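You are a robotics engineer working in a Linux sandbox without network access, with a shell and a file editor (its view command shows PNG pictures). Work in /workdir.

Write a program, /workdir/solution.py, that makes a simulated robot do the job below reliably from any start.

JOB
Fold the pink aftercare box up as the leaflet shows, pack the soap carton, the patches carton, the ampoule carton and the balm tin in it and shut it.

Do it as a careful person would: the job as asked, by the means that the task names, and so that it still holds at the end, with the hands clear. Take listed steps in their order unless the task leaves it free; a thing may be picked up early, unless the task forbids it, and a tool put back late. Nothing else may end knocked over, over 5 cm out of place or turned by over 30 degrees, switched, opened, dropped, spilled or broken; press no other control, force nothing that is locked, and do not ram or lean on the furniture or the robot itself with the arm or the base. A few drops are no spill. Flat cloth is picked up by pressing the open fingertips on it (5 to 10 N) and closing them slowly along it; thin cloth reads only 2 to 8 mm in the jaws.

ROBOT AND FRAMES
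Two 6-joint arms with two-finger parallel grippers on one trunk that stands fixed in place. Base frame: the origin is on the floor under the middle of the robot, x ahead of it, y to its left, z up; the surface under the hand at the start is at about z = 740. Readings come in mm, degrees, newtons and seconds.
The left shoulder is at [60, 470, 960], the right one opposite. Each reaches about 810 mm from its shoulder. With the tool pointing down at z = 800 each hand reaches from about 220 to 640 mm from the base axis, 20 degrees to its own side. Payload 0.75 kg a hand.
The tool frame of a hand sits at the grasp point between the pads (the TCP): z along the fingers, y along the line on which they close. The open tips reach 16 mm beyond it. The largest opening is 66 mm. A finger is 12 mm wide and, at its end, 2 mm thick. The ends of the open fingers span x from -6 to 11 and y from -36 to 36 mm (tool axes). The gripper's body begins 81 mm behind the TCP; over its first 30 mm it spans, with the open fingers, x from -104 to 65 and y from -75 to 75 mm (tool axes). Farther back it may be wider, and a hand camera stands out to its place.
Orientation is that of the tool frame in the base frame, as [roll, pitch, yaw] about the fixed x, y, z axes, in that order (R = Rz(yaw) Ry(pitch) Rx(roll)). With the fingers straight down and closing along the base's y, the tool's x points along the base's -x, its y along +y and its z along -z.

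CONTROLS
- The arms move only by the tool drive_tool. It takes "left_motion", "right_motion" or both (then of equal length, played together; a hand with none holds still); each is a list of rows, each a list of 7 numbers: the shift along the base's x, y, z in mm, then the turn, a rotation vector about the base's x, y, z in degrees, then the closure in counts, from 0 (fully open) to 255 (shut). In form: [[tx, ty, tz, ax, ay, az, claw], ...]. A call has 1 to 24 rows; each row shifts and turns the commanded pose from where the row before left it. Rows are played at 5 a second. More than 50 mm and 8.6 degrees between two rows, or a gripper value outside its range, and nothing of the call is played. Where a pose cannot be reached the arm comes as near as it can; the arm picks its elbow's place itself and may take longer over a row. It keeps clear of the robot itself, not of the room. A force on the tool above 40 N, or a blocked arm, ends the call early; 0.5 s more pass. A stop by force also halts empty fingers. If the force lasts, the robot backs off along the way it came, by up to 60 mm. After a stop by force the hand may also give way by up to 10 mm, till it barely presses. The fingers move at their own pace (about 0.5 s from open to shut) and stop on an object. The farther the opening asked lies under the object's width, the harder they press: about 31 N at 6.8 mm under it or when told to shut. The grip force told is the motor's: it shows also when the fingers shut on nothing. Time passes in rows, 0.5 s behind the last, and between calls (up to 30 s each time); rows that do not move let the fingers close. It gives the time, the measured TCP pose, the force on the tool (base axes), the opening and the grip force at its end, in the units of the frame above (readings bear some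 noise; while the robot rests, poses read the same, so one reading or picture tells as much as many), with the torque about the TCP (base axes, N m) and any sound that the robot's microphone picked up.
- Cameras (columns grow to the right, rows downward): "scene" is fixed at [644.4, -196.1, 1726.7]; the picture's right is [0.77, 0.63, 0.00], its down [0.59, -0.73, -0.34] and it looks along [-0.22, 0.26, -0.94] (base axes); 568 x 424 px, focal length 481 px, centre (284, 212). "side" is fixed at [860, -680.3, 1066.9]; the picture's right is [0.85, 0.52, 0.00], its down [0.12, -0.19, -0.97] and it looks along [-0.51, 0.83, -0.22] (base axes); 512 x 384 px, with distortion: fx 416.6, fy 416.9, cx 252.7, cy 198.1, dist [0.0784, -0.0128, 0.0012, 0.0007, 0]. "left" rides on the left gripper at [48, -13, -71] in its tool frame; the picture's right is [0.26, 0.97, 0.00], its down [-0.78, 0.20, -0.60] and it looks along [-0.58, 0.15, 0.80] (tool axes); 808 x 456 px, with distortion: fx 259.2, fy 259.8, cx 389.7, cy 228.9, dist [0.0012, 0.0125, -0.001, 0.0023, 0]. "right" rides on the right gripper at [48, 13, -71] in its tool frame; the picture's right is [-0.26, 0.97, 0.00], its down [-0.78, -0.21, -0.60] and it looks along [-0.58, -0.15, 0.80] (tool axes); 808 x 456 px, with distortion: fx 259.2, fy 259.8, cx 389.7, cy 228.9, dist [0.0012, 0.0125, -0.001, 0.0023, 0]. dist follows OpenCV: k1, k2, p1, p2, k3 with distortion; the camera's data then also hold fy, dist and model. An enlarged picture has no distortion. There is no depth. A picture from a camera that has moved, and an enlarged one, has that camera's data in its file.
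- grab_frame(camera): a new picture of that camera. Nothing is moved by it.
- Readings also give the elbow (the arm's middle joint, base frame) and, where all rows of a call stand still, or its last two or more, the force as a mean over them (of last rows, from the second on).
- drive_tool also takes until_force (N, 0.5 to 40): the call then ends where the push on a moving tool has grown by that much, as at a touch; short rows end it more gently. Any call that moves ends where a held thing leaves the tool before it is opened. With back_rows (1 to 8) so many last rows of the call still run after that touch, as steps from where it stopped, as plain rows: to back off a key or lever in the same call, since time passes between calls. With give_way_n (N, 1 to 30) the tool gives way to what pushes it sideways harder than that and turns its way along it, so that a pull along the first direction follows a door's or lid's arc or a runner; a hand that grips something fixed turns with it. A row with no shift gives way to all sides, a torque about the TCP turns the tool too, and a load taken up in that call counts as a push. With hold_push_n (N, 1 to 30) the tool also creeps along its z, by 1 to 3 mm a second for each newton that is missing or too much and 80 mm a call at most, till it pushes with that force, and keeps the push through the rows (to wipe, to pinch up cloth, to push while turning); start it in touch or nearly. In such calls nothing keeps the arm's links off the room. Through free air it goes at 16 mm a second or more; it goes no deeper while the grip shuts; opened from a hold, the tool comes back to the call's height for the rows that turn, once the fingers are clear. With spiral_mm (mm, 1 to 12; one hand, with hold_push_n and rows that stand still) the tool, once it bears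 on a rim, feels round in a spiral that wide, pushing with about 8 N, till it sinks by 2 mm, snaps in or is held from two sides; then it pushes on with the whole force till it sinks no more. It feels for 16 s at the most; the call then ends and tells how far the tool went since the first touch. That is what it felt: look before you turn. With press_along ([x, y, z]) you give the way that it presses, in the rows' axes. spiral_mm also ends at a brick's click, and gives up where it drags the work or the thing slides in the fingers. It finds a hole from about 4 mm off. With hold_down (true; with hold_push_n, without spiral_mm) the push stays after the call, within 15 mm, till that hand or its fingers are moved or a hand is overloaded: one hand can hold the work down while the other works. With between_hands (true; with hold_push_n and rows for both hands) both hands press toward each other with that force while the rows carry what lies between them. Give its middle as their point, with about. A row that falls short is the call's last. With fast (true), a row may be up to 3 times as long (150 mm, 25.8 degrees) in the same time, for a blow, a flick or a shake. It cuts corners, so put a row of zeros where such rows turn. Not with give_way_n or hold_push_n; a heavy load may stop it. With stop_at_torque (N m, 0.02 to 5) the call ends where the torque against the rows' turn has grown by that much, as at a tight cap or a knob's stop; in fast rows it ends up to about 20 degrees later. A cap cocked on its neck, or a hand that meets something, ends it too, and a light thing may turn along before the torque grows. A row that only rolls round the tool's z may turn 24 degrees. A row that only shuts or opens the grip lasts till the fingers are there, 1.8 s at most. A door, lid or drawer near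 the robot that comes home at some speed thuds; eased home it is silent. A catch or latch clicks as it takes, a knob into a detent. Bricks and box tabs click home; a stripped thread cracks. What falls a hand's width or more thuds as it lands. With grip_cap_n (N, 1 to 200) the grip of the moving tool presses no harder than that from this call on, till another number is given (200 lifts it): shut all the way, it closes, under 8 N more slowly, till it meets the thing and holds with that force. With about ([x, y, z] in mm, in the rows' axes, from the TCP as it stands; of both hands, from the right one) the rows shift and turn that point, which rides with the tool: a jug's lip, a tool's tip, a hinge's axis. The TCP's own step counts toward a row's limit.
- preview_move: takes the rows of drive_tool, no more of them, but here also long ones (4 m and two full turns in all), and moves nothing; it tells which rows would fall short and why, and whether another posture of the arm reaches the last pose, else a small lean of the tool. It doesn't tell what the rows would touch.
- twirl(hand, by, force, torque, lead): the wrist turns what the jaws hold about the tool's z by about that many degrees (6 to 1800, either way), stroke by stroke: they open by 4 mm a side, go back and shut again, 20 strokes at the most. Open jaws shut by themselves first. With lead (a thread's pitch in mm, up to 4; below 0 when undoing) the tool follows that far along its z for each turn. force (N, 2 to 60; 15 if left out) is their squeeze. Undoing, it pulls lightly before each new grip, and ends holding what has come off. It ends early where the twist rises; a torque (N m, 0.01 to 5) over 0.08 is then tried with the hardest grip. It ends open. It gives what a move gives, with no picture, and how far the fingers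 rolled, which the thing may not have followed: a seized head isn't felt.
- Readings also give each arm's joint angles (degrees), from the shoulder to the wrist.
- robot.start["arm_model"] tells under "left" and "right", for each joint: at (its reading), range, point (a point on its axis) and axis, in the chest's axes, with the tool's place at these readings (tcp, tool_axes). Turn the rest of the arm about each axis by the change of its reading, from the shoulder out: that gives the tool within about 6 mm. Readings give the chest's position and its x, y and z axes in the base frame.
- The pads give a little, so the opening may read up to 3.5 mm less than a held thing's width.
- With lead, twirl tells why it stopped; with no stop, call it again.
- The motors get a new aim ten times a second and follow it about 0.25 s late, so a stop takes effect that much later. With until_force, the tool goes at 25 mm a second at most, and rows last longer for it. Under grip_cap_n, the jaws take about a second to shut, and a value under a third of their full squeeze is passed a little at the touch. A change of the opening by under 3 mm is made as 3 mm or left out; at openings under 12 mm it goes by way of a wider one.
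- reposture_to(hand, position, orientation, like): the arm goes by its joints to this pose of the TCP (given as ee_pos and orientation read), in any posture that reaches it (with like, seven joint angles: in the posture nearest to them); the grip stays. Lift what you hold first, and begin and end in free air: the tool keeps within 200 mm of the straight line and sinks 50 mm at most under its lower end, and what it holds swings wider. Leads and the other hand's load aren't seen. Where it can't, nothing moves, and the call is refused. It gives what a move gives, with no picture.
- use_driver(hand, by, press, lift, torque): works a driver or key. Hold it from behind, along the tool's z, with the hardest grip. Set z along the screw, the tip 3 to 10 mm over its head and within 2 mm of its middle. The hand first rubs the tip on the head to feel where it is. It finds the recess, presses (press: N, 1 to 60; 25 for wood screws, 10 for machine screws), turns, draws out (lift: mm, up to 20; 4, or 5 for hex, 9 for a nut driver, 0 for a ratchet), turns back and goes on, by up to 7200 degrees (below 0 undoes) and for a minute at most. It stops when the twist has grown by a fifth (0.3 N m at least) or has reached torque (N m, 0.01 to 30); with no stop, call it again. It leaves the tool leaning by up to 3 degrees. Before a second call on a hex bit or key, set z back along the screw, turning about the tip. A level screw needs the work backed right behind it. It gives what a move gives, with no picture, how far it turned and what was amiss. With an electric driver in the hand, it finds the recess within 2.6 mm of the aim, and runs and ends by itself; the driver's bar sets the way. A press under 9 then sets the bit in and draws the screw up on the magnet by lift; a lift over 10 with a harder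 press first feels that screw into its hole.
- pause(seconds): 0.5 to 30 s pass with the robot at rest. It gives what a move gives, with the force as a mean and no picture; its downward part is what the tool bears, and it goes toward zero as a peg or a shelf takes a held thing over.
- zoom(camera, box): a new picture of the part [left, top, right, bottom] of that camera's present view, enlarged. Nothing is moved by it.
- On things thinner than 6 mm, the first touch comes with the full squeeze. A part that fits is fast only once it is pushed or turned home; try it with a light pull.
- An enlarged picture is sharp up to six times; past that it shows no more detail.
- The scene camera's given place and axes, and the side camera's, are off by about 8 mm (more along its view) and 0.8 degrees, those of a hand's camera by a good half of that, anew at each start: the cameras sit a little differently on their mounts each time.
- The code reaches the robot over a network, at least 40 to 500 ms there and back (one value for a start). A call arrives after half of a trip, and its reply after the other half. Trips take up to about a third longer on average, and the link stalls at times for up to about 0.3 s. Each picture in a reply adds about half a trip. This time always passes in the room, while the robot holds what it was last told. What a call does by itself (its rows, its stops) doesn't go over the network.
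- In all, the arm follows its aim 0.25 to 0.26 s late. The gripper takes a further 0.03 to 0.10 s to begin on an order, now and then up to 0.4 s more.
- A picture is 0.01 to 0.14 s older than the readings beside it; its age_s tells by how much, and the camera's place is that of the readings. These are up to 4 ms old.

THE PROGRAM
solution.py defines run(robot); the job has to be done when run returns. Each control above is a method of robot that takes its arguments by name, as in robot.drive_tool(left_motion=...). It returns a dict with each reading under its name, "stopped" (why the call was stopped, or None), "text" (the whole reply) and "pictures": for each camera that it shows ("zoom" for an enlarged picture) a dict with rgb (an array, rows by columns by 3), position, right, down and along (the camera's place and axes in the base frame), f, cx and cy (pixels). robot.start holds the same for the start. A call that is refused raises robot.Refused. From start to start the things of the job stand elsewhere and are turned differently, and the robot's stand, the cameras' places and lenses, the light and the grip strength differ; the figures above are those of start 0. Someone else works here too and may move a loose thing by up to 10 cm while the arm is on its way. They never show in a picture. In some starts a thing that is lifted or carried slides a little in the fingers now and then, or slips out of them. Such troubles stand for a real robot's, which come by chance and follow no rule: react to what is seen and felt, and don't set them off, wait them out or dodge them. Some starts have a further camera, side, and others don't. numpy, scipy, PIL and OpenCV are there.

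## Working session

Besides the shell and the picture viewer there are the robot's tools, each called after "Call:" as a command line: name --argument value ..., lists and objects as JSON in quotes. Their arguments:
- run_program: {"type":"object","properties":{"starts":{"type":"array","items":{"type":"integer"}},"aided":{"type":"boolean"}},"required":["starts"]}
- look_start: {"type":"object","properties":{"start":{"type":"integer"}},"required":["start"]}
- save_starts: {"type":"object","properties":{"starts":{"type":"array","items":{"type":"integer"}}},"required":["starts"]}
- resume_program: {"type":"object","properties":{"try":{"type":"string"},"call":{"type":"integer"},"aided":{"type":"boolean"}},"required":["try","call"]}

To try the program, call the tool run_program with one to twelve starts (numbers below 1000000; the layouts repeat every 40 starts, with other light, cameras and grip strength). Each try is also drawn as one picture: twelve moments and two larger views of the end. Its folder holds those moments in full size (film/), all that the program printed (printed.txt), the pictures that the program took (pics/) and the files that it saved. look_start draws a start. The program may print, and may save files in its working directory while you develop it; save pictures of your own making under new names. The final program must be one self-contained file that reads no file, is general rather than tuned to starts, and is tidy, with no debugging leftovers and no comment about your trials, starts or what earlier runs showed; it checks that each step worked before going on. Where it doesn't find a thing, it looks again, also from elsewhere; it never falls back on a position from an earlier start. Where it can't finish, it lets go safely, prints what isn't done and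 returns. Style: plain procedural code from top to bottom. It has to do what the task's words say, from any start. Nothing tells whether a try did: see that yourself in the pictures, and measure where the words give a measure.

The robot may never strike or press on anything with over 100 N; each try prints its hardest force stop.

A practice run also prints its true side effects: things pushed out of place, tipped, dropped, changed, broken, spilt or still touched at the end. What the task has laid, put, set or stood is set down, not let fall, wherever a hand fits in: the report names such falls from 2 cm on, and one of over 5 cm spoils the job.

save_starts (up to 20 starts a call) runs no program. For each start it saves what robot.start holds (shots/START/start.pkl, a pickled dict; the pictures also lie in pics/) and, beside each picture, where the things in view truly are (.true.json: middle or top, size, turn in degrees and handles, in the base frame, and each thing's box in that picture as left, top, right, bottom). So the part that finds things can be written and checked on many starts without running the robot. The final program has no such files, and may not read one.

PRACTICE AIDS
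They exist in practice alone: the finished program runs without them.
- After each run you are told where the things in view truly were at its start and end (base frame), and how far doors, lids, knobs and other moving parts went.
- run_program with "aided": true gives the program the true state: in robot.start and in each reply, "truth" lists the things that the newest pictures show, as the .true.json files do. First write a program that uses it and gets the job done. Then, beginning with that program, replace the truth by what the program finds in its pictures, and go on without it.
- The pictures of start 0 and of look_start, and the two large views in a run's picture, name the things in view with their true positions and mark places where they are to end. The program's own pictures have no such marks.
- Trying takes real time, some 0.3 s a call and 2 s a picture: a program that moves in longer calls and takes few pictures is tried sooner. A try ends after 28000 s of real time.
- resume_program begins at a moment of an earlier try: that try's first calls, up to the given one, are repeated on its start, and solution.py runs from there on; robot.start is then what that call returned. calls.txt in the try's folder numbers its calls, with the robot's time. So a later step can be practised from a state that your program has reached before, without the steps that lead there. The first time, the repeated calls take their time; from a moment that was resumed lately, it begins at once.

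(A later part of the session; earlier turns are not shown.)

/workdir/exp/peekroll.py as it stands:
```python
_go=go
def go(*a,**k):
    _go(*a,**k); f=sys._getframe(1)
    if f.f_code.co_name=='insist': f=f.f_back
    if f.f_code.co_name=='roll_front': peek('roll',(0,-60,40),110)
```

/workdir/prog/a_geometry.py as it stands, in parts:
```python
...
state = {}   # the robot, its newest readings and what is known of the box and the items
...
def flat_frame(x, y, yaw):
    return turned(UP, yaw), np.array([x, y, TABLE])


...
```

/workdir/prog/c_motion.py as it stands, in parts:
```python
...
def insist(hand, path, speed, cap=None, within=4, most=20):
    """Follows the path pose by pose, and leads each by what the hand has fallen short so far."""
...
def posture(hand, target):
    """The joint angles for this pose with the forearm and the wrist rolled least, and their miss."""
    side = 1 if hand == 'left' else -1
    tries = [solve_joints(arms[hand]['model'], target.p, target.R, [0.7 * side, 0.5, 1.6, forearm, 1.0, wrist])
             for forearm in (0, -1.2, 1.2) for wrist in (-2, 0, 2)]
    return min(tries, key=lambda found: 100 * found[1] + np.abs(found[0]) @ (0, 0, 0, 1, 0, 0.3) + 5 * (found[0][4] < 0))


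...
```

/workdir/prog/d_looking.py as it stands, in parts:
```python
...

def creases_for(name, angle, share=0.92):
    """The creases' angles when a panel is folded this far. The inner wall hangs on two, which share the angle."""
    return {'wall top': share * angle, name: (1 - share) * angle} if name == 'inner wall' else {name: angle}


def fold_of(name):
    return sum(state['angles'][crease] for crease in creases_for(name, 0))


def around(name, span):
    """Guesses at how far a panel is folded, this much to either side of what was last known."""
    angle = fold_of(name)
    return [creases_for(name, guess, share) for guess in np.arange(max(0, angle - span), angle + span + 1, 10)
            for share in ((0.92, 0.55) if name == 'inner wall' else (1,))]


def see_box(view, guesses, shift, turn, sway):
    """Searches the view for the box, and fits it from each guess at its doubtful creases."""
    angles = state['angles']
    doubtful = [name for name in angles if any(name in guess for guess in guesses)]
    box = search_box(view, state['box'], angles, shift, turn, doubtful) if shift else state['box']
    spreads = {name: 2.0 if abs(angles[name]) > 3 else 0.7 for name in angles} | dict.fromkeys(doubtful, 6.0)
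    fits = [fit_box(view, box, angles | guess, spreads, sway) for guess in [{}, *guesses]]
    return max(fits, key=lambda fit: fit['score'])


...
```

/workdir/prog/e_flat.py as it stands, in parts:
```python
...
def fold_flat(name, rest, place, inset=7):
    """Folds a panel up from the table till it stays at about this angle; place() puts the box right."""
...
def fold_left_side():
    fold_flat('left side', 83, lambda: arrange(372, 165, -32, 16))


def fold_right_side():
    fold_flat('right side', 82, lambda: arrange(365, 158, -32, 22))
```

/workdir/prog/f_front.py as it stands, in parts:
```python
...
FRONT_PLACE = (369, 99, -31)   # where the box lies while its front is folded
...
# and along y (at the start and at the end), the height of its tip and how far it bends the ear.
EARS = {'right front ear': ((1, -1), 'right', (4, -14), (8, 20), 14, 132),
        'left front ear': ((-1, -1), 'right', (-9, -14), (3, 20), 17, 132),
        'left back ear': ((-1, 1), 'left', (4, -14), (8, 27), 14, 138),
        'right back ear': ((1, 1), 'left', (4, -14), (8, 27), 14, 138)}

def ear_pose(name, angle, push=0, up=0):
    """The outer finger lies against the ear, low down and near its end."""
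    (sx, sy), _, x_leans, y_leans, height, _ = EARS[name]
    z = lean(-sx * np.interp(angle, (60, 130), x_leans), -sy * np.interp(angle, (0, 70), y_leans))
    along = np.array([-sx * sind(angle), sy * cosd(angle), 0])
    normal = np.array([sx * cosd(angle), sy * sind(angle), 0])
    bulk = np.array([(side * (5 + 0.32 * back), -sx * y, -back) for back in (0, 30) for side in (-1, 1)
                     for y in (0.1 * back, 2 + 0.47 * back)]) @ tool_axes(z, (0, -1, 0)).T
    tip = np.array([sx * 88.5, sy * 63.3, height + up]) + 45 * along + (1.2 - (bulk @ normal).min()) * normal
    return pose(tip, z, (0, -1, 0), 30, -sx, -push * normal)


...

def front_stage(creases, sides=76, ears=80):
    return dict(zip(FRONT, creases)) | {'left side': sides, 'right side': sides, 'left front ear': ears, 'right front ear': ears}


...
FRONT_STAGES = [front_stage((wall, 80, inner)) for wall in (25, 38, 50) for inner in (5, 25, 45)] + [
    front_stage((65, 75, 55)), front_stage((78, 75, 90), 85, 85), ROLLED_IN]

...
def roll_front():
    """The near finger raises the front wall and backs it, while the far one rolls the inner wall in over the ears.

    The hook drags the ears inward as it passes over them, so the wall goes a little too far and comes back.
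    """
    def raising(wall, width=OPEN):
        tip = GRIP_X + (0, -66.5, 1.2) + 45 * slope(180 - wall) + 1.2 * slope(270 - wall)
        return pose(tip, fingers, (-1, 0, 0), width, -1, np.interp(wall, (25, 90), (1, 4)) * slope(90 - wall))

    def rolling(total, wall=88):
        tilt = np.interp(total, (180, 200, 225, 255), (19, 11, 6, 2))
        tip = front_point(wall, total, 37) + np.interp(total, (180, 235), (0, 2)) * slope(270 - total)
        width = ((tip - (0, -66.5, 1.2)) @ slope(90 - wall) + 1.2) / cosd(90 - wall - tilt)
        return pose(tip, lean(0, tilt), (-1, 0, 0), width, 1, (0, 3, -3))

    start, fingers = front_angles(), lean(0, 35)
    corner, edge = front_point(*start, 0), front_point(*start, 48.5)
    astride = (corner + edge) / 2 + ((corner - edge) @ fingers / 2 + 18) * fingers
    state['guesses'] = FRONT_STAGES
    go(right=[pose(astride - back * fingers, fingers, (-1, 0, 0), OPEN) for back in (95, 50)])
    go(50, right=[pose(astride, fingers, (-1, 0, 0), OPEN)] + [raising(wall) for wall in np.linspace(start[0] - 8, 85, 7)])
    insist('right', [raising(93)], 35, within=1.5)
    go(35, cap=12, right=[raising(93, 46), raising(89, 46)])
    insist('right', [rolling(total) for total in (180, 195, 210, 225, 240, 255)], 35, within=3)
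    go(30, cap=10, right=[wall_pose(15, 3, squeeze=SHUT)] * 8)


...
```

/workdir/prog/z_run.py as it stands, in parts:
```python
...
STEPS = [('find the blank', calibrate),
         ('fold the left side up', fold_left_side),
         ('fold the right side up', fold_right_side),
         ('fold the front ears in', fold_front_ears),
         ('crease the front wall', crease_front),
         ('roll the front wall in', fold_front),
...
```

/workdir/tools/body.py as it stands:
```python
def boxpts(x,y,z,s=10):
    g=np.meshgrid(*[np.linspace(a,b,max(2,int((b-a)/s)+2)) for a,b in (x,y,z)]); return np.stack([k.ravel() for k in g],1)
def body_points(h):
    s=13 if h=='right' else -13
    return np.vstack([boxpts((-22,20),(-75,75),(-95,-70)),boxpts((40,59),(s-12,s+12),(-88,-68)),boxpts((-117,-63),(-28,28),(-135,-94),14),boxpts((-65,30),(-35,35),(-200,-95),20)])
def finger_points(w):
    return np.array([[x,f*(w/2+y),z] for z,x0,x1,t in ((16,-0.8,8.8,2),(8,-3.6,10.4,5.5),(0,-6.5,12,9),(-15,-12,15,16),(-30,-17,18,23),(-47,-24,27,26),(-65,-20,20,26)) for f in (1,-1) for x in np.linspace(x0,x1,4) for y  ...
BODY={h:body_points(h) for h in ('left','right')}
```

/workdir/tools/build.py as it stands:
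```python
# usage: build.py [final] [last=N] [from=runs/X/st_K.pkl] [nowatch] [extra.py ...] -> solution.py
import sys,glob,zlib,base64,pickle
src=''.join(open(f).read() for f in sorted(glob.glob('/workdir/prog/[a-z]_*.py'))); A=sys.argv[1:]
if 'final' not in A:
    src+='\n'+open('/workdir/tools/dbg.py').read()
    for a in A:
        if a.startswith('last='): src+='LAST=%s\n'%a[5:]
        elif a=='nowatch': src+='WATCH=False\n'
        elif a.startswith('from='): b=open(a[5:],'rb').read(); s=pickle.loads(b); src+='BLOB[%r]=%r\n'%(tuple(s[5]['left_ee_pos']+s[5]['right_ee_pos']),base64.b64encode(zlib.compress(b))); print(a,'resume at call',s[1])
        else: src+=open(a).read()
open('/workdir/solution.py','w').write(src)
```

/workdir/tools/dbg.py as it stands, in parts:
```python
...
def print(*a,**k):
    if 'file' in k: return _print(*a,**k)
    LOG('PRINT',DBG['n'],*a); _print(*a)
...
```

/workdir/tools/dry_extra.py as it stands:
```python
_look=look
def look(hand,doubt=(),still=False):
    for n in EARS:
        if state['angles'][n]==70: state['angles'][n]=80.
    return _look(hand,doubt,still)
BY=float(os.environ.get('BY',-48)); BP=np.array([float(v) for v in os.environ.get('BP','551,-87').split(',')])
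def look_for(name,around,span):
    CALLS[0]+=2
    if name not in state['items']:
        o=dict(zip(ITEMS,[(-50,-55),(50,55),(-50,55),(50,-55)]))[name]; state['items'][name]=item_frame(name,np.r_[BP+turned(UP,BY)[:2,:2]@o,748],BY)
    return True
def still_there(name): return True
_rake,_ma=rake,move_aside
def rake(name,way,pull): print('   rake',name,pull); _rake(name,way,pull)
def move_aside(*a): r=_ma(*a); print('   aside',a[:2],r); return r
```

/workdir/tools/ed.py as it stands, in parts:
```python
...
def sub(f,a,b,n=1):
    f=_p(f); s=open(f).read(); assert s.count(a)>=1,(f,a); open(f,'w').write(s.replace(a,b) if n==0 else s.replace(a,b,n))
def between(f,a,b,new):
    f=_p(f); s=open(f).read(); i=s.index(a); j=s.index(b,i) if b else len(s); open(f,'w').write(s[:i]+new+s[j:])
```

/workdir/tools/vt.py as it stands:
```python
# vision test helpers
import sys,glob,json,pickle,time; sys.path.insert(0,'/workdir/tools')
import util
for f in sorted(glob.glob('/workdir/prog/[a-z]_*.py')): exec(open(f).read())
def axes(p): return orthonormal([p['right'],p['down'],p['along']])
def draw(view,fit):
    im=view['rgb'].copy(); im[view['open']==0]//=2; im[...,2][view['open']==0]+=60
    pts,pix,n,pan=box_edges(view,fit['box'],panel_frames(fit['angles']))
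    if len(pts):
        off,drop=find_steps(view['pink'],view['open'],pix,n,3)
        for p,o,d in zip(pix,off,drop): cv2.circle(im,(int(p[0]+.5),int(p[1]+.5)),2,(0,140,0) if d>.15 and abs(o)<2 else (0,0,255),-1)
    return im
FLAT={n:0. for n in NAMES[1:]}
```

Call:
resume_program --try "059_start12" --call 278 --aided true

```text
start 12: the program ran to its end; ended at 1020 s after 287 calls; force stops 0; side effects: none; picture: runs/062_start12/film.png
truly, at the start (base frame, mm): pink aftercare box middle [319.0, 168.0, 741.0], turned -21.0 degrees; soap carton middle [472.0, -82.0, 758.0], turned -58.0 degrees; pink aftercare box inside top [320.0, 170.0, 743.0], turned -21.0 degrees; patches carton middle [619.0, -107.0, 757.0], turned -58.0 degrees; ampoule carton middle [565.0, -23.0, 757.0], turned -58.0 degrees; balm tin middle [526.0, -166.0, 757.0], turned -58.0 degrees; pink aftercare box front wall middle [287.0, 82.0, 741.0], turned to -0.0 degrees (shut 90.0, open 0.0); pink aftercare box wall top middle [276.0, 55.0, 741.0], turned to -0.0 degrees (shut 90.0, open 0.0); pink aftercare box right side middle [424.0, 129.0, 741.0], turned to -0.0 degrees (shut 90.0, open 0.0); pink aftercare box right front ear middle [391.0, 42.0, 741.0], turned to -0.0 degrees (shut 90.0, open 0.0); pink aftercare box inner wall middle [266.0, 28.0, 741.0], turned to -0.0 degrees (shut 90.0, open 0.0); pink aftercare box back wall middle [352.0, 254.0, 741.0], turned to -0.0 degrees (shut 90.0, open 0.0); pink aftercare box left side middle [214.0, 207.0, 741.0], turned to -0.0 degrees (shut 90.0, open 0.0); pink aftercare box left front ear middle [182.0, 121.0, 741.0], turned to -0.0 degrees (shut 90.0, open 0.0); pink aftercare box right back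 ear middle [456.0, 214.0, 741.0], turned to 0.0 degrees (shut 90.0, open 0.0); pink aftercare box left back ear middle [246.0, 293.0, 741.0], turned to 0.0 degrees (shut 90.0, open 0.0)
truly, at the end (base frame, mm): pink aftercare box middle [365.0, 113.0, 742.0], turned -30.0 degrees; soap carton middle [472.0, -82.0, 758.0], turned -58.0 degrees; pink aftercare box inside top [366.0, 115.0, 743.0], turned -30.0 degrees; patches carton middle [619.0, -107.0, 757.0], turned -58.0 degrees; ampoule carton middle [565.0, -23.0, 757.0], turned -58.0 degrees; balm tin middle [526.0, -166.0, 757.0], turned -58.0 degrees; pink aftercare box inner wall middle [327.0, 48.0, 805.0], turned to 5.2 degrees (shut 90.0, open 0.0); pink aftercare box wall top middle [317.0, 31.0, 785.0], turned to 77.4 degrees (shut 90.0, open 0.0); pink aftercare box left back ear middle [331.0, 239.0, 766.0], turned to -0.1 degrees (shut 90.0, open 0.0); pink aftercare box right front ear middle [386.0, 22.0, 773.0], turned to 79.7 degrees (shut 90.0, open 0.0); pink aftercare box front wall middle [324.0, 42.0, 762.0], turned to 53.0 degrees (shut 90.0, open 0.0); pink aftercare box left front ear middle [275.0, 87.0, 773.0], turned to 80.0 degrees (shut 90.0, open 0.0); pink aftercare box left side middle [285.0, 160.0, 766.0], turned to 76.4 degrees (shut 90.0, open 0.0); pink aftercare box back wall middle [412.0, 193.0, 742.0], turned to 0.0 degrees (shut 90.0, open 0.0); pink aftercare box right side middle [445.0, 67.0, 766.0], turned to 76.8 degrees (shut 90.0, open 0.0); pink aftercare box lid middle [456.0, 268.0, 742.0], turned to -0.0 degrees (shut 90.0, open 0.0)
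truly, parts that move: pink aftercare box front wall turns from 90 (shut) to 0 (open) degrees: -0 at the start, -0.1 to 94.2 on the way, 53 at the end; pink aftercare box wall top turns from 90 (shut) to 0 (open) degrees: -0 at the start, -0 to 138.9 on the way, 77.4 at the end; pink aftercare box right side turns from 90 (shut) to 0 (open) degrees: -0 at the start, -0 to 91.5 on the way, 76.8 at the end; pink aftercare box right front ear turns from 90 (shut) to 0 (open) degrees: -0 at the start, -0 to 119.7 on the way, 79.7 at the end; pink aftercare box inner wall turns from 90 (shut) to 0 (open) degrees: -0 at the start, -0 to 17.9 on the way, 5.2 at the end; pink aftercare box back wall turns from 90 (shut) to 0 (open) degrees: -0 at the start, -0.1 to 2.4 on the way, 0 at the end; pink aftercare box left side turns from 90 (shut) to 0 (open) degrees: -0 at the start, -0 to 91.6 on the way, 76.4 at the end; pink aftercare box left front ear turns from 90 (shut) to 0 (open) degrees: -0 at the start, -0 to 120.8 on the way, 80 at the end
Could not roll the front wall in: the right hand meets resistance
Could not roll the front wall in: the right hand meets resistance
Could not roll the front wall in: the right hand meets resistance
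Could not roll the front wall in: the right hand meets resistance
```

```bash
cd /workdir && sed -n '1,/GAVE/p' runs/062_start12/log.txt | cut -c1-170 | awk '/STEP 5/{f=1} f||/fold_flat/' | head -52; grep "roll_front" runs/062_start12/trace.txt | head -14 | cut -c1-120
```

```text
 look 281 fold_flat l   96/0.99/0.8 [375.0, 99.0, -32.0] err [3.0, -6.0, -1.0] nudge 0.2 wt=-0(0) iw=-0(-0)
 look 294 fold_flat l   95/0.98/0.9 [377.0, 104.0, -33.0] err [3.0, -3.0, -1.0] nudge 0.2 wt=13(15) iw=4(2)
 look 307 fold_flat l   93/0.98/1.0 [380.0, 108.0, -33.0] err [3.0, -3.0, -1.0] nudge 0.3 wt=16(21) iw=12(4)
 look 323 fold_flat l   97/0.98/1.3 [387.0, 114.0, -33.0] err [4.0, -4.0, -1.0] nudge 0.2 wt=31(31) iw=3(6)
 look 351 fold_flat l   92/0.98/1.5 [372.0, 97.0, -31.0] err [5.0, -5.0, -1.0] nudge 0.2 wt=51(54) iw=8(7)
 look 364 fold_flat l   102/0.99/1.2 [371.0, 96.0, -31.0] err [3.0, -6.0, -1.0] nudge 0.2 wt=74(74) iw=7(7)
 look 377 fold_flat l   106/0.98/1.1 [374.0, 97.0, -31.0] err [4.0, -5.0, -1.0] nudge 0.2 wt=81(82) iw=8(7)
 look 380 fold_flat l   94/0.96/0.9 [373.0, 97.0, -31.0] err [3.0, -5.0, -1.0] nudge 0.2 fw=1(-0)
 look 393 fold_flat l   101/0.84/0.9 [375.0, 97.0, -29.0] err [3.0, -7.0, -1.0] nudge 0.1 fw=37(25)
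STEP 5 roll the front wall in call 393 t 768
 look 396 pin l   158/0.99/0.8 [373.0, 97.0, -29.0] err [1.0, -7.0, -1.0] nudge 0.0 
 look 401 fold_front r   193/0.97/1.3 [380.0, 98.0, -29.0] err [5.0, -4.0, -0.0] nudge 0.1 ls=76(72) rs=72(nan) lfe=79(80) rfe=80(80) fw=23(25) wt=76(83) iw=18(6)
   ~ roll 403 iw6 wt83 fw25 ls72 rfe80 lfe80 [375.0, 102.0, -29.0, 0.0]
   ~ roll 405 iw5 wt65 fw84 bw2 rfe105 ls72 lfe106 rs73 [376.0, 102.0, -28.0, 2.0]
   ~ roll 407 iw5 wt62 fw91 bw2 rfe114 ls74 lfe115 rs74 [376.0, 102.0, -28.0, 2.0]
   ~ roll 409 wt62 iw5 fw90 rfe110 ls75 lfe110 rs75 [376.0, 102.0, -28.0, 2.0]
   ~ roll 411 wt67 iw7 fw93 rfe118 ls80 lfe119 rs80 [376.0, 102.0, -28.0, 0.0]
   ~ roll 413 wt72 iw8 fw92 rfe118 ls82 lfe119 rs83 [376.0, 102.0, -28.0, 0.0]
   ~ roll 415 wt76 iw8 fw88 rfe114 ls83 lfe115 rs83 [376.0, 102.0, -28.0, 0.0]
   ~ roll 417 wt77 iw10 fw92 rfe119 ls86 lfe121 rs86 [376.0, 102.0, -28.0, 0.0]
   ~ roll 419 wt77 iw12 fw92 rfe120 ls87 lfe121 rs87 [376.0, 102.0, -28.0, 0.0]
   ~ roll 421 wt77 iw12 fw91 rfe120 ls87 lfe121 rs87 [376.0, 102.0, -28.0, 0.0]
   ~ roll 423 wt85 iw12 fw90 rfe118 ls92 lfe119 rs91 [376.0, 102.0, -28.0, 0.0]
   ~ roll 425 wt84 iw13 fw90 rfe118 ls92 lfe119 rs92 [376.0, 102.0, -28.0, 0.0]
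PRINT 425 Could not roll the front wall in: the right hand meets resistance
 look 436 find_box l   268/0.95/0.7 [375.0, 101.0, -29.0] err [3.0, -5.0, -1.0] nudge 0.0 ls=76(76) rs=76(77) lfe=87(80) rfe=87(80) fw=52(51) wt=81(81) iw=6(6)
 look 440 pin l   156/0.99/0.8 [373.0, 99.0, -29.0] err [1.0, -7.0, -1.0] nudge 0.0 lfe=87(80)
 look 445 fold_front r   91/0.86/1.8 [375.0, 94.0, -28.0] err [1.0, -11.0, -0.0] nudge 0.1 ls=76(76) rs=77(nan) lfe=80(80) rfe=80(nan) fw=58(51) wt=74(81) iw=54(6)
   ~ roll 447 iw6 wt81 ls76 fw51 rfe80 lfe80 [374.0, 105.0, -28.0, 0.0]
   ~ roll 449 iw6 wt69 fw80 rfe99 ls76 lfe99 rs76 [374.0, 105.0, -28.0, 0.0]
   ~ roll 451 iw6 wt65 fw88 rfe108 ls77 lfe108 rs77 [374.0, 105.0, -28.0, 0.0]
   ~ roll 453 iw6 wt64 fw90 rfe111 ls78 lfe111 rs78 [374.0, 105.0, -28.0, 0.0]
   ~ roll 455 iw6 wt64 fw89 rfe108 ls77 lfe108 rs78 [374.0, 105.0, -28.0, 0.0]
   ~ roll 457 iw6 wt63 fw90 rfe109 ls78 lfe109 rs78 [374.0, 105.0, -28.0, 0.0]
   ~ roll 459 iw5 wt63 fw83 rfe96 ls77 lfe97 rs78 [375.0, 105.0, -28.0, 0.0]
   ~ roll 461 iw6 wt71 fw83 rfe99 ls80 lfe100 rs80 [375.0, 105.0, -28.0, 0.0]
   ~ roll 463 iw5 wt72 fw83 rfe100 ls80 lfe100 rs80 [375.0, 105.0, -28.0, 0.0]
   ~ roll 465 iw5 wt72 fw84 rfe102 ls80 lfe102 rs80 [375.0, 105.0, -28.0, 0.0]
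PRINT 465 Could not roll the front wall in: the right hand meets resistance
 look 476 find_box l   275/0.98/0.6 [379.0, 114.0, -28.0] err [4.0, -7.0, -1.0] nudge 0.1 ls=76(76) rs=76(77) lfe=82(80) rfe=81(80) fw=50(49) wt=80(79) iw=5(6)
 look 479 slide_blank l   104/1.00/1.3 [377.0, 116.0, -28.0] err [2.0, -5.0, -1.0] nudge 0.0 
   slide_blank 484 ->  
 look 487 arrange l   107/1.00/1.2 [370.0, 102.0, -32.0] err [2.0, -5.0, -1.0] nudge 0.0 fw=50(41)
 look 491 pin l   161/1.00/0.8 [370.0, 100.0, -32.0] err [2.0, -7.0, -1.0] nudge 0.0 fw=50(41)
 look 496 fold_front r  direct 134/0.97/1.6 [373.0, 102.0, -32.0] err [3.0, -3.0, -1.0] nudge 0.1 ls=76(76) rs=75(nan) lfe=80(80) rfe=80(80) fw=41(41) wt=82(83) iw=6(7)
   ~ roll 498 iw7 wt83 ls76 fw41 rfe80 lfe80 [370.0, 105.0, -31.0, 0.0]
   ~ roll 500 iw6 wt65 fw88 rfe107 ls77 lfe107 rs77 [370.0, 105.0, -31.0, 0.0]
   ~ roll 502 iw5 wt62 fw94 rfe115 ls78 lfe115 rs78 [370.0, 105.0, -31.0, 0.0]
   ~ roll 504 iw5 wt61 fw94 rfe115 ls78 lfe115 rs79 [371.0, 105.0, -31.0, 0.0]
   ~ roll 506 iw5 wt62 fw93 rfe113 ls78 lfe113 rs78 [371.0, 106.0, -31.0, 0.0]
   ~ roll 508 wt61 iw5 fw89 rfe105 ls78 lfe106 rs78 [371.0, 106.0, -31.0, 0.0]
   ~ roll 510 iw8 wt70 fw91 rfe111 ls82 lfe112 rs82 [371.0, 106.0, -31.0, 0.0]
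402 roll_front  r [8.0, -117.5, 65.8] off [0.0, 0.6, -0.4] F [-1.0, -4.0, 1.0] w 65.6/66 g 0.2
404 roll_front  r [7.0, -43.5, 65.8] off [-1.0, 1.1, 0.9] F [1.0, -12.0, 2.0] w 66.0/66 g 1.7
406 roll_front  r [7.3, -38.3, 66.1] off [-0.8, -0.1, 0.9] F [1.0, -13.0, 2.0] w 66.0/66 g 1.6
408 roll_front  r [7.1, -47.8, 60.3] off [-0.9, 1.8, 0.9] F [2.0, 7.0, -4.0] w 45.8/46 g 0.4
410 roll_front  r [7.1, -44.1, 56.1] off [-0.9, 3.6, 4.9] F [-0.0, -8.0, 4.0] w 45.8/45 g 0.6
412 roll_front  r [7.1, -45.0, 52.7] off [-1.7, 5.1, 4.9] F [0.0, 8.0, 4.0] w 46.0/45 g 1.3
414 roll_front  r [7.3, -48.0, 52.4] off [-2.0, 3.9, 5.7] F [0.0, 9.0, 2.0] w 45.8/45 g 1.1
416 roll_front  r [7.3, -45.1, 50.3] off [-2.6, 6.4, 11.7] F [-0.0, -10.0, 8.0] w 43.6/43 g 2.6
418 roll_front  r [7.3, -45.0, 49.4] off [-3.1, 8.0, 15.2] F [-1.0, 1.0, 16.0] w 43.8/43 g 2.8
420 roll_front  r [7.1, -45.0, 48.6] off [-3.8, 9.6, 18.2] F [0.0, 2.0, 17.0] w 43.8/43 g 3.4
422 roll_front  r [7.2, -46.6, 44.1] off [-4.4, 9.5, 17.0] F [-1.0, 5.0, 14.0] w 43.4/43 g 1.6
424 roll_front  r [7.4, -46.3, 45.1] off [-4.7, 11.3, 25.6] F [-2.0, -11.0, 17.0] w 42.4/40 g 6.8
446 roll_front  r [6.6, -93.4, 89.8] off [-1.3, -0.3, 1.4] F [-0.0, -5.0, 2.0] w 66.0/66 g 0.0
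448 roll_front  r [8.4, -42.0, 69.5] off [0.3, 2.4, 4.6] F [0.0, -10.0, 1.0] w 66.0/66 g 0.0
```

```bash
cd /workdir && cat prog/b_vision.py | sed -n '95,206p'
```

```text
# ---------------------------------------------------------------- seeing the box

def camera_in(box, view):
    return box[0].T @ view['R'], (view['t'] - box[1]) @ box[0]


def box_edges(view, box, frames):
    """The edge points at which pink should give way to something else in this view."""
    R, eye = camera_in(box, view)
    face = frames[0][EDGE_PANEL, :, 2]
    outward = np.einsum('nij,nj->ni', frames[0][EDGE_PANEL], EDGE_NORMAL)
    points = placed(frames, EDGE_PANEL, EDGE_PLACE)
    sight = eye - points
    sight /= np.linalg.norm(sight, axis=1)[:, None]
    facing = (sight * face).sum(1)
    points = points + face * np.sign(facing)[:, None] * CARD / 2
    pixels, inside, normals = edge_normals(view, (points - eye) @ R, np.cross(face, outward) @ R, outward @ R)
    keep = inside & (np.abs(facing) > 0.12) & (sample(view['open'], pixels) > 0.99)
    if not keep.any():
        return points[keep], pixels[keep], normals[keep], EDGE_PANEL[keep]
    points, pixels, normals, panel = points[keep], pixels[keep], normals[keep], EDGE_PANEL[keep]
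    cut_shows = (EDGE_CUT & ((sight * outward).sum(1) > 0.4))[keep]
    within = first_hit(frames, eye, to_rays(view, pixels - 2 * normals) @ R.T)
    beyond = first_hit(frames, eye, to_rays(view, pixels + 5 * normals) @ R.T)
    keep = (within == panel) & ((beyond < 0) | cut_shows)
    return points[keep], pixels[keep], normals[keep], panel[keep]


def search_box(view, box, angles, shift, turn, unsure=()):
    """The box frame, within this shift and turn on the table, that best matches the pink.

    Panels that move with the unsure creases are left out.
    """
    frames = panel_frames(angles)
    sure = ~MOVES_WITH[:, [NAMES.index(name) for name in unsure]].any(1)
    faces = placed(frames, FACE_PANEL, FACE_PLACE)[sure[FACE_PANEL]]
    rim = placed(frames, EDGE_PANEL, EDGE_PLACE + 6 * EDGE_NORMAL)[sure[EDGE_PANEL]][::2]
    centre = faces.mean(0) * (1, 1, 0)
    for step, thin in ((12, 3), (5, 1), (2, 1)):
        R, eye = camera_in(box, view)
        clear = rim[first_hit(frames, eye, rim - eye) < 0]
        points = np.vstack([faces, clear])[::thin]
        sign = np.r_[np.ones(len(faces)), -np.ones(len(clear))][::thin]
        card = cv2.GaussianBlur(view['card'], (0, 0), step / 3)
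        offsets = np.arange(-(shift // step), shift // step + 1) * step
        shifts = np.array([(x, y, 0) for x in offsets for y in offsets], float)
        best = (-np.inf, None, None)
        for yaw in np.arange(-(turn // (step / 2.5)), turn // (step / 2.5) + 1) * step / 2.5:
            moved = (points - centre) @ turned(UP, yaw).T + centre
            pixels, inside = to_pixels(view, ((moved - eye) @ R)[None] + (shifts @ R)[:, None])
            pixels = (pixels * inside[..., None] + 0.5).astype(int)
            match = card[pixels[..., 1], pixels[..., 0]] * inside * sign
            score = np.where(match < 0, 3 * match, match).sum(1)
            score -= 0.3 * np.minimum(np.linalg.norm(shifts, axis=1) + 2.5 * abs(yaw), 30) / thin
            if score.max() > best[0]:
                best = (score.max(), yaw, shifts[score.argmax()])
        spin = turned(UP, best[1])
        box = (box[0] @ spin, box[1] + box[0] @ (best[2] + centre - spin @ centre))
        shift, turn = step + 3, step / 2.5 + 1.3
    return box


def pink_covered(view, box, frames):
    """How many points of a coarse grid in the picture the card would cover that are pink, less those that are not."""
    if 'grid' not in view:
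        height, width = view['card'].shape
        v, u = np.mgrid[4:height:7, 4:width:7].reshape(2, -1)
        known = view['open'][v, u] > 0
        view['grid'] = to_rays(view, np.c_[u, v][known]), view['card'][v, u][known]
    rays, card = view['grid']
    R, eye = camera_in(box, view)
    return card[first_hit(frames, eye, rays @ R.T) >= 0].sum()


def fit_box(view, box, angles, doubt, sway):
    """Fits the box frame and the creases to the card's edges.

    doubt gives the spread of each crease that may be fitted, sway that of the frame's height and tilt.
    Returns the frame, the angles, their spreads and the number and share of the edge points found.
    """
    names = list(doubt)
    index = [NAMES.index(name) for name in names]
    angles, (R, t) = dict(angles), box
    stiffness = 1 / np.array([8, 8, sway[0], sway[1], sway[1], 3] + [doubt[name] for name in names]) ** 2
    moved = np.zeros(len(stiffness))
    for reach in (20, 14, 9, 6, 4, 3, 3) if sway[0] > 5 else (10, 7, 4, 3, 3):
        frames = panel_frames(angles)
        points, pixels, normals, panel = box_edges(view, (R, t), frames)
        if len(points) < 10:
            return dict(box=(R, t), angles=angles, spread=dict(doubt), found=0, share=0.0, sure=np.inf, score=-np.inf)
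        offset, drop = find_steps(view['pink'], view['open'], pixels, normals, reach)
        R_camera, eye = camera_in((R, t), view)
        gradient = normal_gradient(view, (points - eye) @ R_camera, normals) @ R_camera.T
        columns = [gradient, np.radians(np.cross(points, gradient))]
        for name, j in zip(names, index):
            lever = points - frames[0][j] @ [*PANELS[name][1], 0] - frames[1][j]
            swing = np.cross(frames[0][j] @ CREASE_AXIS[name], lever)
            columns.append((np.radians((swing * gradient).sum(1)) * MOVES_WITH[panel, j])[:, None])
        step, information, miss = robust_step(np.hstack(columns), offset, 0.25 * (drop > 0.15), reach, stiffness, moved)
        moved += step
        R, t = R @ rotation(np.radians(step[3:6])), t + R @ step[:3]
        for name, change in zip(names, step[6:]):
            angles[name] += change
    covariance = np.linalg.inv(information)
    spread = np.sqrt(np.diag(covariance))
    found = (drop > 0.15) & (np.abs(miss) < 2)
    score = (np.where(found, 1 - 0.25 * miss ** 2, -1).sum() + pink_covered(view, (R, t), panel_frames(angles))
             - 0.5 * stiffness @ moved ** 2)
    return dict(box=(R, t), angles=angles, spread=dict(zip(names, spread[6:])), found=int(found.sum()),
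                share=found.mean(), sure=max(spread[0], spread[1]), covariance=covariance[:6, :6], score=score)
```

```bash
cd /workdir && cat prog/g_back.py; sed -n 1,200p tools/dry.py | cut -c1-220 | head -30
```

```text
# ---------------------------------------------------------------- the back wall and the lid

def hold_front():
    """The right hand takes the box by its doubled front wall."""
    approach('right', lambda: wall_pose(130, width=OPEN))
    go(right=wall_pose(80, width=30))
    go(60, right=wall_pose(22, width=30))
    go(30, cap=14, right=[wall_pose(22, squeeze=SHUT)] * 5)
    if not 4 < reading('right', 'gripper_width') < 13:
        raise Trouble('the front wall is not in the hand')


def carry(x, y, yaw, down=12):
    """Slides the held box to this place, and holds it down there."""
    go(30, right=wall_pose(22, squeeze=SHUT))
    state['box'] = flat_frame(x, y, yaw)
    go(40, right=[wall_pose(22, squeeze=SHUT), wall_pose(22, down, squeeze=SHUT)])


def let_front_go():
    go(30, right=wall_pose(22, squeeze=SHUT))
    go(60, right=[wall_pose(22, width=30)] * 4 + [wall_pose(85, width=30)])
    resync('right')


def shift_box(x, y, yaw, leeway):
    """Moves the box, once its front wall stands, unless it lies about here already."""
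    if box_shift(flat_frame(x, y, yaw)) > leeway:
        park('left')
        hold_front()
        carry(x, y, yaw, 0)
        let_front_go()
        park('right')


def fold_back_ears():
    park('left')
    hold_front()
    carry(364, 106, -18)
    fold_ear('left back ear')
    fold_ear('right back ear')
    let_front_go()
    park('right')


def fold_wings():
    for name in ('right wing', 'left wing'):
        fold_flat(name, 88, lambda: shift_box(364, 106, -18, 25), 5)


def fold_flap():
    """The flap is creased only part of the way: its spring against the front wall keeps the lid shut."""
    fold_flat('flap', 52, lambda: shift_box(364, 106, -18, 25))


def lid_point(wall, total, r, out=0):
    """The point r along the lid and that far off its middle plane, on the outside."""
    return np.array([0, 66.5, 1.2]) + 51 * slope(wall) + r * slope(total) + out * slope(total - 90)


def lid_angles():
    return state['angles']['back wall'], state['angles']['back wall'] + state['angles']['lid']


LID_STAGES = [{'back wall': wall, 'lid': lid} for wall, lid in (
    (0, 0), (10, 8), (18, 14), (27, 15), (35, 16), (35, 30), (45, 20), (48, 40), (52, 52), (60, 60), (75, 80), (88, 92))]


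def look_at_lid(still=False):
    approach('left', lambda: pose((-40, 170, 250), lean(15, -5), (-1, 0, 0), OPEN), LID_STAGES + around('flap', 10), still)


def lift_lid():
    """The left hand lifts the lid by its flap, so far that it stays off the table."""
    def at(total, width, out=0, squeeze=0):
        way = 0.87 * total + state['angles']['flap']
        tip = lid_point(0.58 * total, total, 123.2) + (24 + out) * slope(way)
        return pose(tip, -slope(way - 0.1 * total), (-1, 0, 0), width, squeeze=squeeze)

    start = lid_angles()[1]
    travel('left', at(start, 30, 70))
    go(60, left=at(start, 30))
    go(30, cap=15, left=[at(start, 3, squeeze=SHUT)] * 2)
    go(60, left=[at(total, 3, squeeze=SHUT) for total in np.linspace(start, 66, 8)])
    wait(4)
    go(60, left=[at(total, 3, squeeze=SHUT) for total in np.linspace(66, 35, 4)])
    go(60, left=[at(35, 30)] * 4 + [at(35, 30, 60)])
    resync('left')
    state['angles'].update({'back wall': 18.0, 'lid': 14.0})


def push_lid_up():
    """The shut fingers of the left hand get under the lid, and push it up till the back wall stands."""
    wall, start = lid_angles()

    def at(total, push=0, off=(0, 0, 0)):
        tilt = np.clip(113 - total, 22, 48)
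        out = 1.2 + max(0, 38 * np.tan(np.radians(108 - tilt - total))) * (total < 100)
        across = slope(-tilt)
        tip = lid_point(np.interp(total, (start, 108), (wall, 64)), total, np.interp(total, (100, 150), (85, 92)), out)
        tip += 5 * across * np.sign(across @ slope(total - 90))
        return pose(tip + off, lean(0, -tilt), (0, -1, 0), push=push * slope(total + 90))

    behind = 45 * slope(max(start, 35) - 15) + (0, 15, 0)
    rise('left', 220)
    travel('left', at(start, off=behind + 110 * UP))
    go(left=[at(start, off=behind - 5 * UP), at(start, off=8 * slope(start - 90))])
    go(50, left=[at(total, 1.5) for total in np.linspace(start, 108, 8)])
    wait(5)
    go(60, left=[at(total) for total in (95, 80, 65, 55)] + [at(55, off=(0, 55, 20)), at(55, off=(0, 55, 120))])
    resync('left')
    state['angles'].update({'back wall': 35.0, 'lid': 16.0})


def raise_back():
    """Creases the back wall and the lid, which then stand half open."""
    park('left')
    hold_front()
    carry(364, 106, -18)
    for _ in range(5):
        look_at_lid()
        wall, total = lid_angles()
        if wall > 27 and total > 42:
            park('left')
            carry(*PACKING_PLACE, 0)
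            return let_front_go()
        lift_lid() if total < 24 else push_lid_up()
    raise Trouble('the back wall does not come up')
# dry run of the program: reach, wrist pitch, clearances. usage: dry.py [x y yaw] [noise]
import sys,glob,os,pickle,numpy as np
from scipy.spatial.distance import cdist
os.chdir('/tmp')
for f_ in sorted(glob.glob('/workdir/prog/[a-z]_*.py')): exec(open(f_).read())
exec(open('/workdir/tools/body.py').read())
A_=[float(a) for a in sys.argv[1:]]; START=A_[:3] or (338,89,-21); NOISE=A_[3] if len(A_)>3 else 0; rng=np.random.default_rng(int(A_[4]) if len(A_)>4 else 0)
cur={}; worst={}; LIM=dict(pitch=12,elbow=26,table=12,plat=15,lim=8,hands=22,body=8,fly=10); where=['']
def box_points():
    fr=panel_frames(state['angles']); return np.vstack([placed(fr,EDGE_PANEL,EDGE_PLACE),placed(fr,FACE_PANEL,FACE_PLACE)])@state['box'][0].T+state['box'][1]
def check(h,q,w,flying):
    p,R,J,P=chain(arms[h]['model'],q); b=BODY[h]@R.T+p; f=finger_points(w)@R.T+p; arm=np.linspace(P[2],P[4],12); a=np.vstack([b,f]); cur[h]=(a,arm); rg=arms[h]['model']['range']
    m={'pitch':abs(np.degrees(q[4])),'elbow':np.degrees(q[2]),'table':b[:,2].min()-740,'plat':np.hypot(np.maximum(a[:,0]-190,0),np.maximum(a[:,2]-833,0)).min(),'lim':np.degrees(np.minimum(q-rg[:,0],rg[:,1]-q).min())}; jl
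    if 'box' in state:
        B=box_points()[::2]; m['body']=cdist(b[::2],B).min()
        if flying: m['fly']=cdist(f,B).min()
    o=cur.get('left' if h=='right' else 'right')
    if o: m['hands']=min(cdist(a[::2],o[0][::2]).min(),cdist(a,o[1]).min()-30,cdist(arm,o[0]).min()-30,cdist(arm,o[1]).min()-60)
    for k,v in m.items():
        if v<LIM[k]: key=(where[0],h[0],k+str(jl)*(k=='lim')); worst[key]=min(worst.get(key,1e9),round(v))
_cf=commands_for
def commands_for(hand,path,speed,rows=None):
    names=[]; f=sys._getframe(1)
    while f and f.f_code.co_name!='<module>': names.append(f.f_code.co_name); f=f.f_back
    where[0]='<'.join([n for n in names if n[0]!='<' and n not in('go','attempt')][:3]); q=arms[hand]['q']; w=arms[hand]['aim'].width
    out=_cf(hand,path,speed,rows); M=arms[hand]['model']
    for p,R,c in out[::-1][::2][::-1]:
        q=solve_joints(M,p,R,q)[0]; check(hand,q,max(66*(1-c/255),path[-1].width if path[-1].squeeze else 0),'travel' in names)
    return out
SAG*=0; YIELD*=0; FRICTION*=0; CALLS=[0]
```

```bash
cd /workdir
python - <<'E'
exec(open('/workdir/tools/ed.py').read())
between('d_looking.py','def creases_for(','def see_box(','''def creases_for(name, angle, share=0.92):
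    """The creases' angles when a panel has been folded till it stays at this angle.

    The inner wall hangs on two creases, which share the angle. A side that is folded far bends its ears back.
    """
    if name == 'inner wall':
        return {'wall top': share * angle, name: (1 - share) * angle}
    if name.endswith('side'):
        return {name: angle} | {name.replace('side', f'{end} ear'): min(0, 1.3 * (77 - angle)) for end in ('front', 'back')}
    return {name: angle}


def fold_of(name):
    return state['angles'][name] + state['angles']['wall top'] * (name == 'inner wall')


def around(name, span):
    """Guesses at how far a panel is folded, this much to either side of what was last known."""
    angle = fold_of(name)
    return [creases_for(name, guess, share) for guess in np.arange(max(min(0, angle), angle - span), angle + span + 1, 10)
            for share in ((0.92, 0.55) if name == 'inner wall' else (1,))]


''')
sub('e_flat.py','''    fold_flat('left side', 83,''','''    """The sides have to stay quite upright, or the ears stand too high for the front wall to roll over them."""
    fold_flat('left side', 93,''')
sub('e_flat.py',"fold_flat('right side', 82,","fold_flat('right side', 93,")
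sub('f_front.py','''(4, -14), (8, 20), 14, 132),''','''(4, -14), (8, 20), 12, 136),''')
sub('f_front.py','''(-9, -14), (3, 20), 17, 132),''','''(-9, -14), (3, 20), 14, 136),''')
sub('f_front.py','''(4, -14), (8, 27), 14, 138),
        'right back ear': ((1, 1), 'left', (4, -14), (8, 27), 14, 138)}''','''(4, -14), (8, 27), 12, 138),
        'right back ear': ((1, 1), 'left', (4, -14), (8, 27), 12, 138)}''')
sub('f_front.py','''    """The outer finger lies against the ear, low down and near its end."""''','''    """The outer finger lies against the ear, low down and near its end. It rises, which keeps the ear off the floor."""''')
sub('f_front.py','''    tip = np.array([sx * 88.5, sy * 63.3, height + up])''','''    height += np.interp(angle, (-20, 70), (0, 8))
    tip = np.array([sx * 88.5, sy * 63.3, height + up])''')
sub('f_front.py','def front_stage(creases, sides=76, ears=80):','def front_stage(creases, sides=86, ears=83):')
sub('f_front.py','front_stage((78, 75, 90), 85, 85)','front_stage((78, 75, 90), 88, 87)')
sub('f_front.py','''    """The near finger raises the front wall and backs it, while the far one rolls the inner wall in over the ears.

    The hook drags the ears inward as it passes over them, so the wall goes a little too far and comes back.
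    """''','''    """The near finger raises the front wall and backs it, while the far one rolls the inner wall in over the ears."""''')
sub('f_front.py','''    insist('right', [raising(93)], 35, within=1.5)
    go(35, cap=12, right=[raising(93, 46), raising(89, 46)])''','''    go(35, cap=12, right=[raising(85, 46)] * 3)''')
sub('f_front.py','def rolling(total, wall=88):','def rolling(total, wall=85):')
sub('f_front.py','''width, 1, (0, 3, -3))''','''width, 1, (0, 2, -2))''')
E
python tools/build.py last=5 exp/peekroll.py; timeout 500 python tools/dry.py 2>&1 | tail -25 | cut -c1-200
```

```text
fold the right side up 159 bend_panel<fold_flat<fold_right_side l body=7
fold the front ears in 200 fold_ear<fold_front_ears r plat=0
roll the front wall in 311 roll_front<fold_front r pitch=9 | press_tabs_home<fold_front l hands=13 | press_tabs_home<fold_front r hands=17
fold the back ears in 343 fold_ear<fold_back_ears l hands=17 | let_front_go<fold_back_ears r hands=20 | travel<park<fold_back_ears r hands=19
   aside ('balm tin', 'patches carton') True
   rake patches carton 80
pack the patches carton 574 travel<item_views<see_item r fly=6 | rake<rake<bring_nearer r lim1=3
   aside ('balm tin', 'ampoule carton') True
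   rake ampoule carton 100
pack the ampoule carton 614 rake<rake<bring_nearer r lim1=4
pack the balm tin 630 set_down<put_in_box<pack r plat=14
shut the lid 669 swing_lid_over<shut_lid l body=0 | tuck_flap<shut_lid l body=1
calls 669
```

```bash
cd /workdir && cat tools/body.py tools/clear.py | cut -c1-250; sed -n 30,80p tools/dry.py | cut -c1-260
```

```text
def boxpts(x,y,z,s=10):
    g=np.meshgrid(*[np.linspace(a,b,max(2,int((b-a)/s)+2)) for a,b in (x,y,z)]); return np.stack([k.ravel() for k in g],1)
def body_points(h):
    s=13 if h=='right' else -13
    return np.vstack([boxpts((-22,20),(-75,75),(-95,-70)),boxpts((40,59),(s-12,s+12),(-88,-68)),boxpts((-117,-63),(-28,28),(-135,-94),14),boxpts((-65,30),(-35,35),(-200,-95),20)])
def finger_points(w):
    return np.array([[x,f*(w/2+y),z] for z,x0,x1,t in ((16,-0.8,8.8,2),(8,-3.6,10.4,5.5),(0,-6.5,12,9),(-15,-12,15,16),(-30,-17,18,23),(-47,-24,27,26),(-65,-20,20,26)) for f in (1,-1) for x in np.linspace(x0,x1,4) for y in (0,t)])
BODY={h:body_points(h) for h in ('left','right')}
exec(open('/workdir/tools/vt.py').read())
L=[]
for s in range(40):
    T={}
    for f in glob.glob(f'/workdir/shots/{s}/pics/*.true.json'):
        j=json.load(open(f)); j=j if isinstance(j,list) else j.get('things',j)
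        for t in j: T[t['name']]=t
    L.append(T)
def dist(P,t,half):
    d=(P[:,:2]-t['centre'][:2])@turned(UP,t['yaw'])[:2,:2]; e=np.abs(d)-half; return (np.linalg.norm(np.maximum(e,0),axis=1)+np.minimum(e.max(1),0)).min()
def clear(place,ang):
    fr=panel_frames({**FLAT,**ang}); B=flat_frame(*place); P=placed(fr,EDGE_PANEL,EDGE_PLACE); P=P[P[:,2]<30]@B[0].T+B[1]
    d=sorted(round(dist(P,[t for n,t in T.items() if n.endswith('board')][0],(100,110))) for T in L if 'aftercare board' in T); print(place,d[:6],'v min',round(((P[:,0]+P[:,1])/1.414).min()))
if __name__=='__main__':
    print([n for n in L[0] if 'box' not in n])
    A={}; clear((372,165,-32),A); clear((365,158,-32),A)
    A={'left side':80,'right side':80}
    for p in ((372,108,-31),(376,92,-31),(376,100,-28),(376,100,-25),(368,100,-31)): clear(p,A)
    A.update({'left front ear':80,'right front ear':80})
    for p in ((376,92,-31),(368,100,-31),(368,92,-31)): clear(p,A)
    A.update({'front wall':90,'wall top':85,'inner wall':95}); clear((364,106,-18),A); clear((364,100,-18),A)
    A.update({'left back ear':80,'right back ear':80,'left wing':90,'right wing':90,'back wall':35,'lid':16}); clear((318,30,-46),A); clear((365,85,-42),A)
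SAG*=0; YIELD*=0; FRICTION*=0; CALLS=[0]
class Fake:
    start=pickle.load(open('/workdir/shots/5/start.pkl','rb')); Refused=KeyError
    def drive_tool(s,**k): CALLS[0]+=1; return {**s.start,'stopped':None,'text':''}
    reposture_to=pause=drive_tool
def read_joints(hand): return arms[hand]['q'] if 'q' in arms[hand] else posture(hand,Pose(*arms[hand]['sent'],0,0,0))[0]
_reading=reading
def reading(hand,name): return arms[hand].get('aim',Pose(0,0,66,0,0)).width if name=='gripper_width' else 10 if name=='grip_force' else _reading(hand,name)
PIC=dict(rgb=np.full((456,808,3),200,np.uint8),f=259.2,fy=259.8,cx=389.7,cy=228.9,dist=[0,0,0,0,0]); Fake.grab_frame=lambda s,camera:{'pictures':{camera:PIC}}
def fit_mount(hand,view): return True
def find_steps(image,valid,pixels,normals,reach): return np.zeros(len(pixels)),np.full(len(pixels),.5)
def true_joints(hand): return arms[hand]['q']
LOOKS=os.environ.get('LOOKS')
def look(hand,doubt=(),still=False):
    CALLS[0]+=2; doubt={k:1 for g in doubt for k in g}
    if 'seen' not in state: state.update(seen=1,box=flat_frame(*START))
    if LOOKS and state['calibrated']:
        v=hand_view(hand); o=cur.get('left' if hand=='right' else 'right')
        if o:
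            px,ins=to_pixels(v,(o[0]-v['t'])@v['R']); m=np.zeros(v['open'].shape,np.uint8)
            for p,d in zip(px[ins],np.linalg.norm(o[0]-v['t'],axis=1)[ins]): cv2.circle(m,(int(p[0]),int(p[1])),int(259*9/d)+1,1,-1)
            hide(v,m)
        A=state['angles']; fit=fit_box(v,state['box'],A,{n:2.0 if abs(A[n])>3 else 0.7 for n in A}|dict.fromkeys(doubt or {},6.0),(3.,1.)); f=sys._getframe(1)
        while f.f_code.co_name in('approach','<genexpr>','<lambda>','look'): f=f.f_back
        sp=np.sqrt(np.diag(fit['covariance'])) if fit['found'] else np.zeros(6)
        print('   look',f.f_code.co_name,hand[0],fit['found'],sp.round(1).tolist(),' '.join(f"{n}:{fit['spread'][n]:.1f}" for n in doubt or {}))
    return True
if os.path.exists('/workdir/tools/dry_extra.py'): exec(open('/workdir/tools/dry_extra.py').read())
start_up(Fake())
for name,step in STEPS:
    try: step()
    except Trouble as e: print('TROUBLE',name,where[0],e); break
    if worst: print(name,CALLS[0],' | '.join(f'{k[0]} {k[1]} {k[2]}={v}' for k,v in worst.items()))
    worst.clear()
print('calls',CALLS[0])
```

```bash
cd /workdir && cat > /tmp/t.py <<'E'
src=open('/workdir/tools/dry.py').read(); exec(src[:src.index('for name,step in STEPS')])
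state['box']=flat_frame(*FRONT_PLACE)
def info(h,P):
    q,miss=posture(h,P); b=BODY[h]@P.R.T+P.p; f=finger_points(P.width)@P.R.T+P.p; a=np.vstack([b,f]); d=np.hypot(np.maximum(a[:,0]-190,0),np.maximum(a[:,2]-833,0)); i=d.argmin()
    return f'miss {miss:.1f} elbow {np.degrees(q[2]):.0f} plat {d[i]:.0f} at tool {((a[i]-P.p)@P.R).round()} base {a[i].round()}'
for xl in (-9,-16,-22):
  for yl in (-14,-6):
    EARS['left front ear']=((-1,-1),'right',(xl,yl*0-14) and (xl,3),(yl,20),14,136) if 0 else ((-1,-1),'right',(xl,-14),(8 if yl==-14 else 3,20),14,136)
    print(xl,yl,[info('right',ear_pose('left front ear',a)) for a in (-38,-18)])
E
python /tmp/t.py; grep -n "EARS = " -A4 prog/f_front.py
```

```text
-9 -14 ['miss 0.0 elbow 64 plat 0 at tool [ 59.  17. -68.] base [188.  25. 829.]', 'miss 0.0 elbow 71 plat 0 at tool [ 59.  25. -68.] base [189.   9. 830.]']
-9 -6 ['miss 0.0 elbow 57 plat 0 at tool [ 27.  41. -47.] base [187.  72. 819.]', 'miss 0.0 elbow 64 plat 4 at tool [ 27.  41. -47.] base [194.  52. 819.]']
-16 -14 ['miss 0.0 elbow 65 plat 0 at tool [ 59.  25. -68.] base [188.  27. 830.]', 'miss 0.0 elbow 72 plat 5 at tool [ 59.  25. -68.] base [195.   7. 830.]']
-16 -6 ['miss 0.0 elbow 58 plat 3 at tool [ 27.  41. -47.] base [193.  70. 821.]', 'miss 0.0 elbow 64 plat 9 at tool [ 27.  41. -47.] base [199.  51. 821.]']
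-22 -14 ['miss 0.0 elbow 65 plat 4 at tool [ 27.  41. -47.] base [194.  66. 819.]', 'miss 0.0 elbow 72 plat 10 at tool [ 27.  41. -47.] base [200.  46. 819.]']
-22 -6 ['miss 0.0 elbow 58 plat 8 at tool [ 27.  41. -47.] base [198.  69. 821.]', 'miss 0.0 elbow 65 plat 13 at tool [ 27.  41. -47.] base [203.  49. 821.]']
9:EARS = {'right front ear': ((1, -1), 'right', (4, -14), (8, 20), 12, 136),
10-        'left front ear': ((-1, -1), 'right', (-9, -14), (3, 20), 14, 136),
11-        'left back ear': ((-1, 1), 'left', (4, -14), (8, 27), 12, 138),
12-        'right back ear': ((1, 1), 'left', (4, -14), (8, 27), 12, 138)}
13-
```

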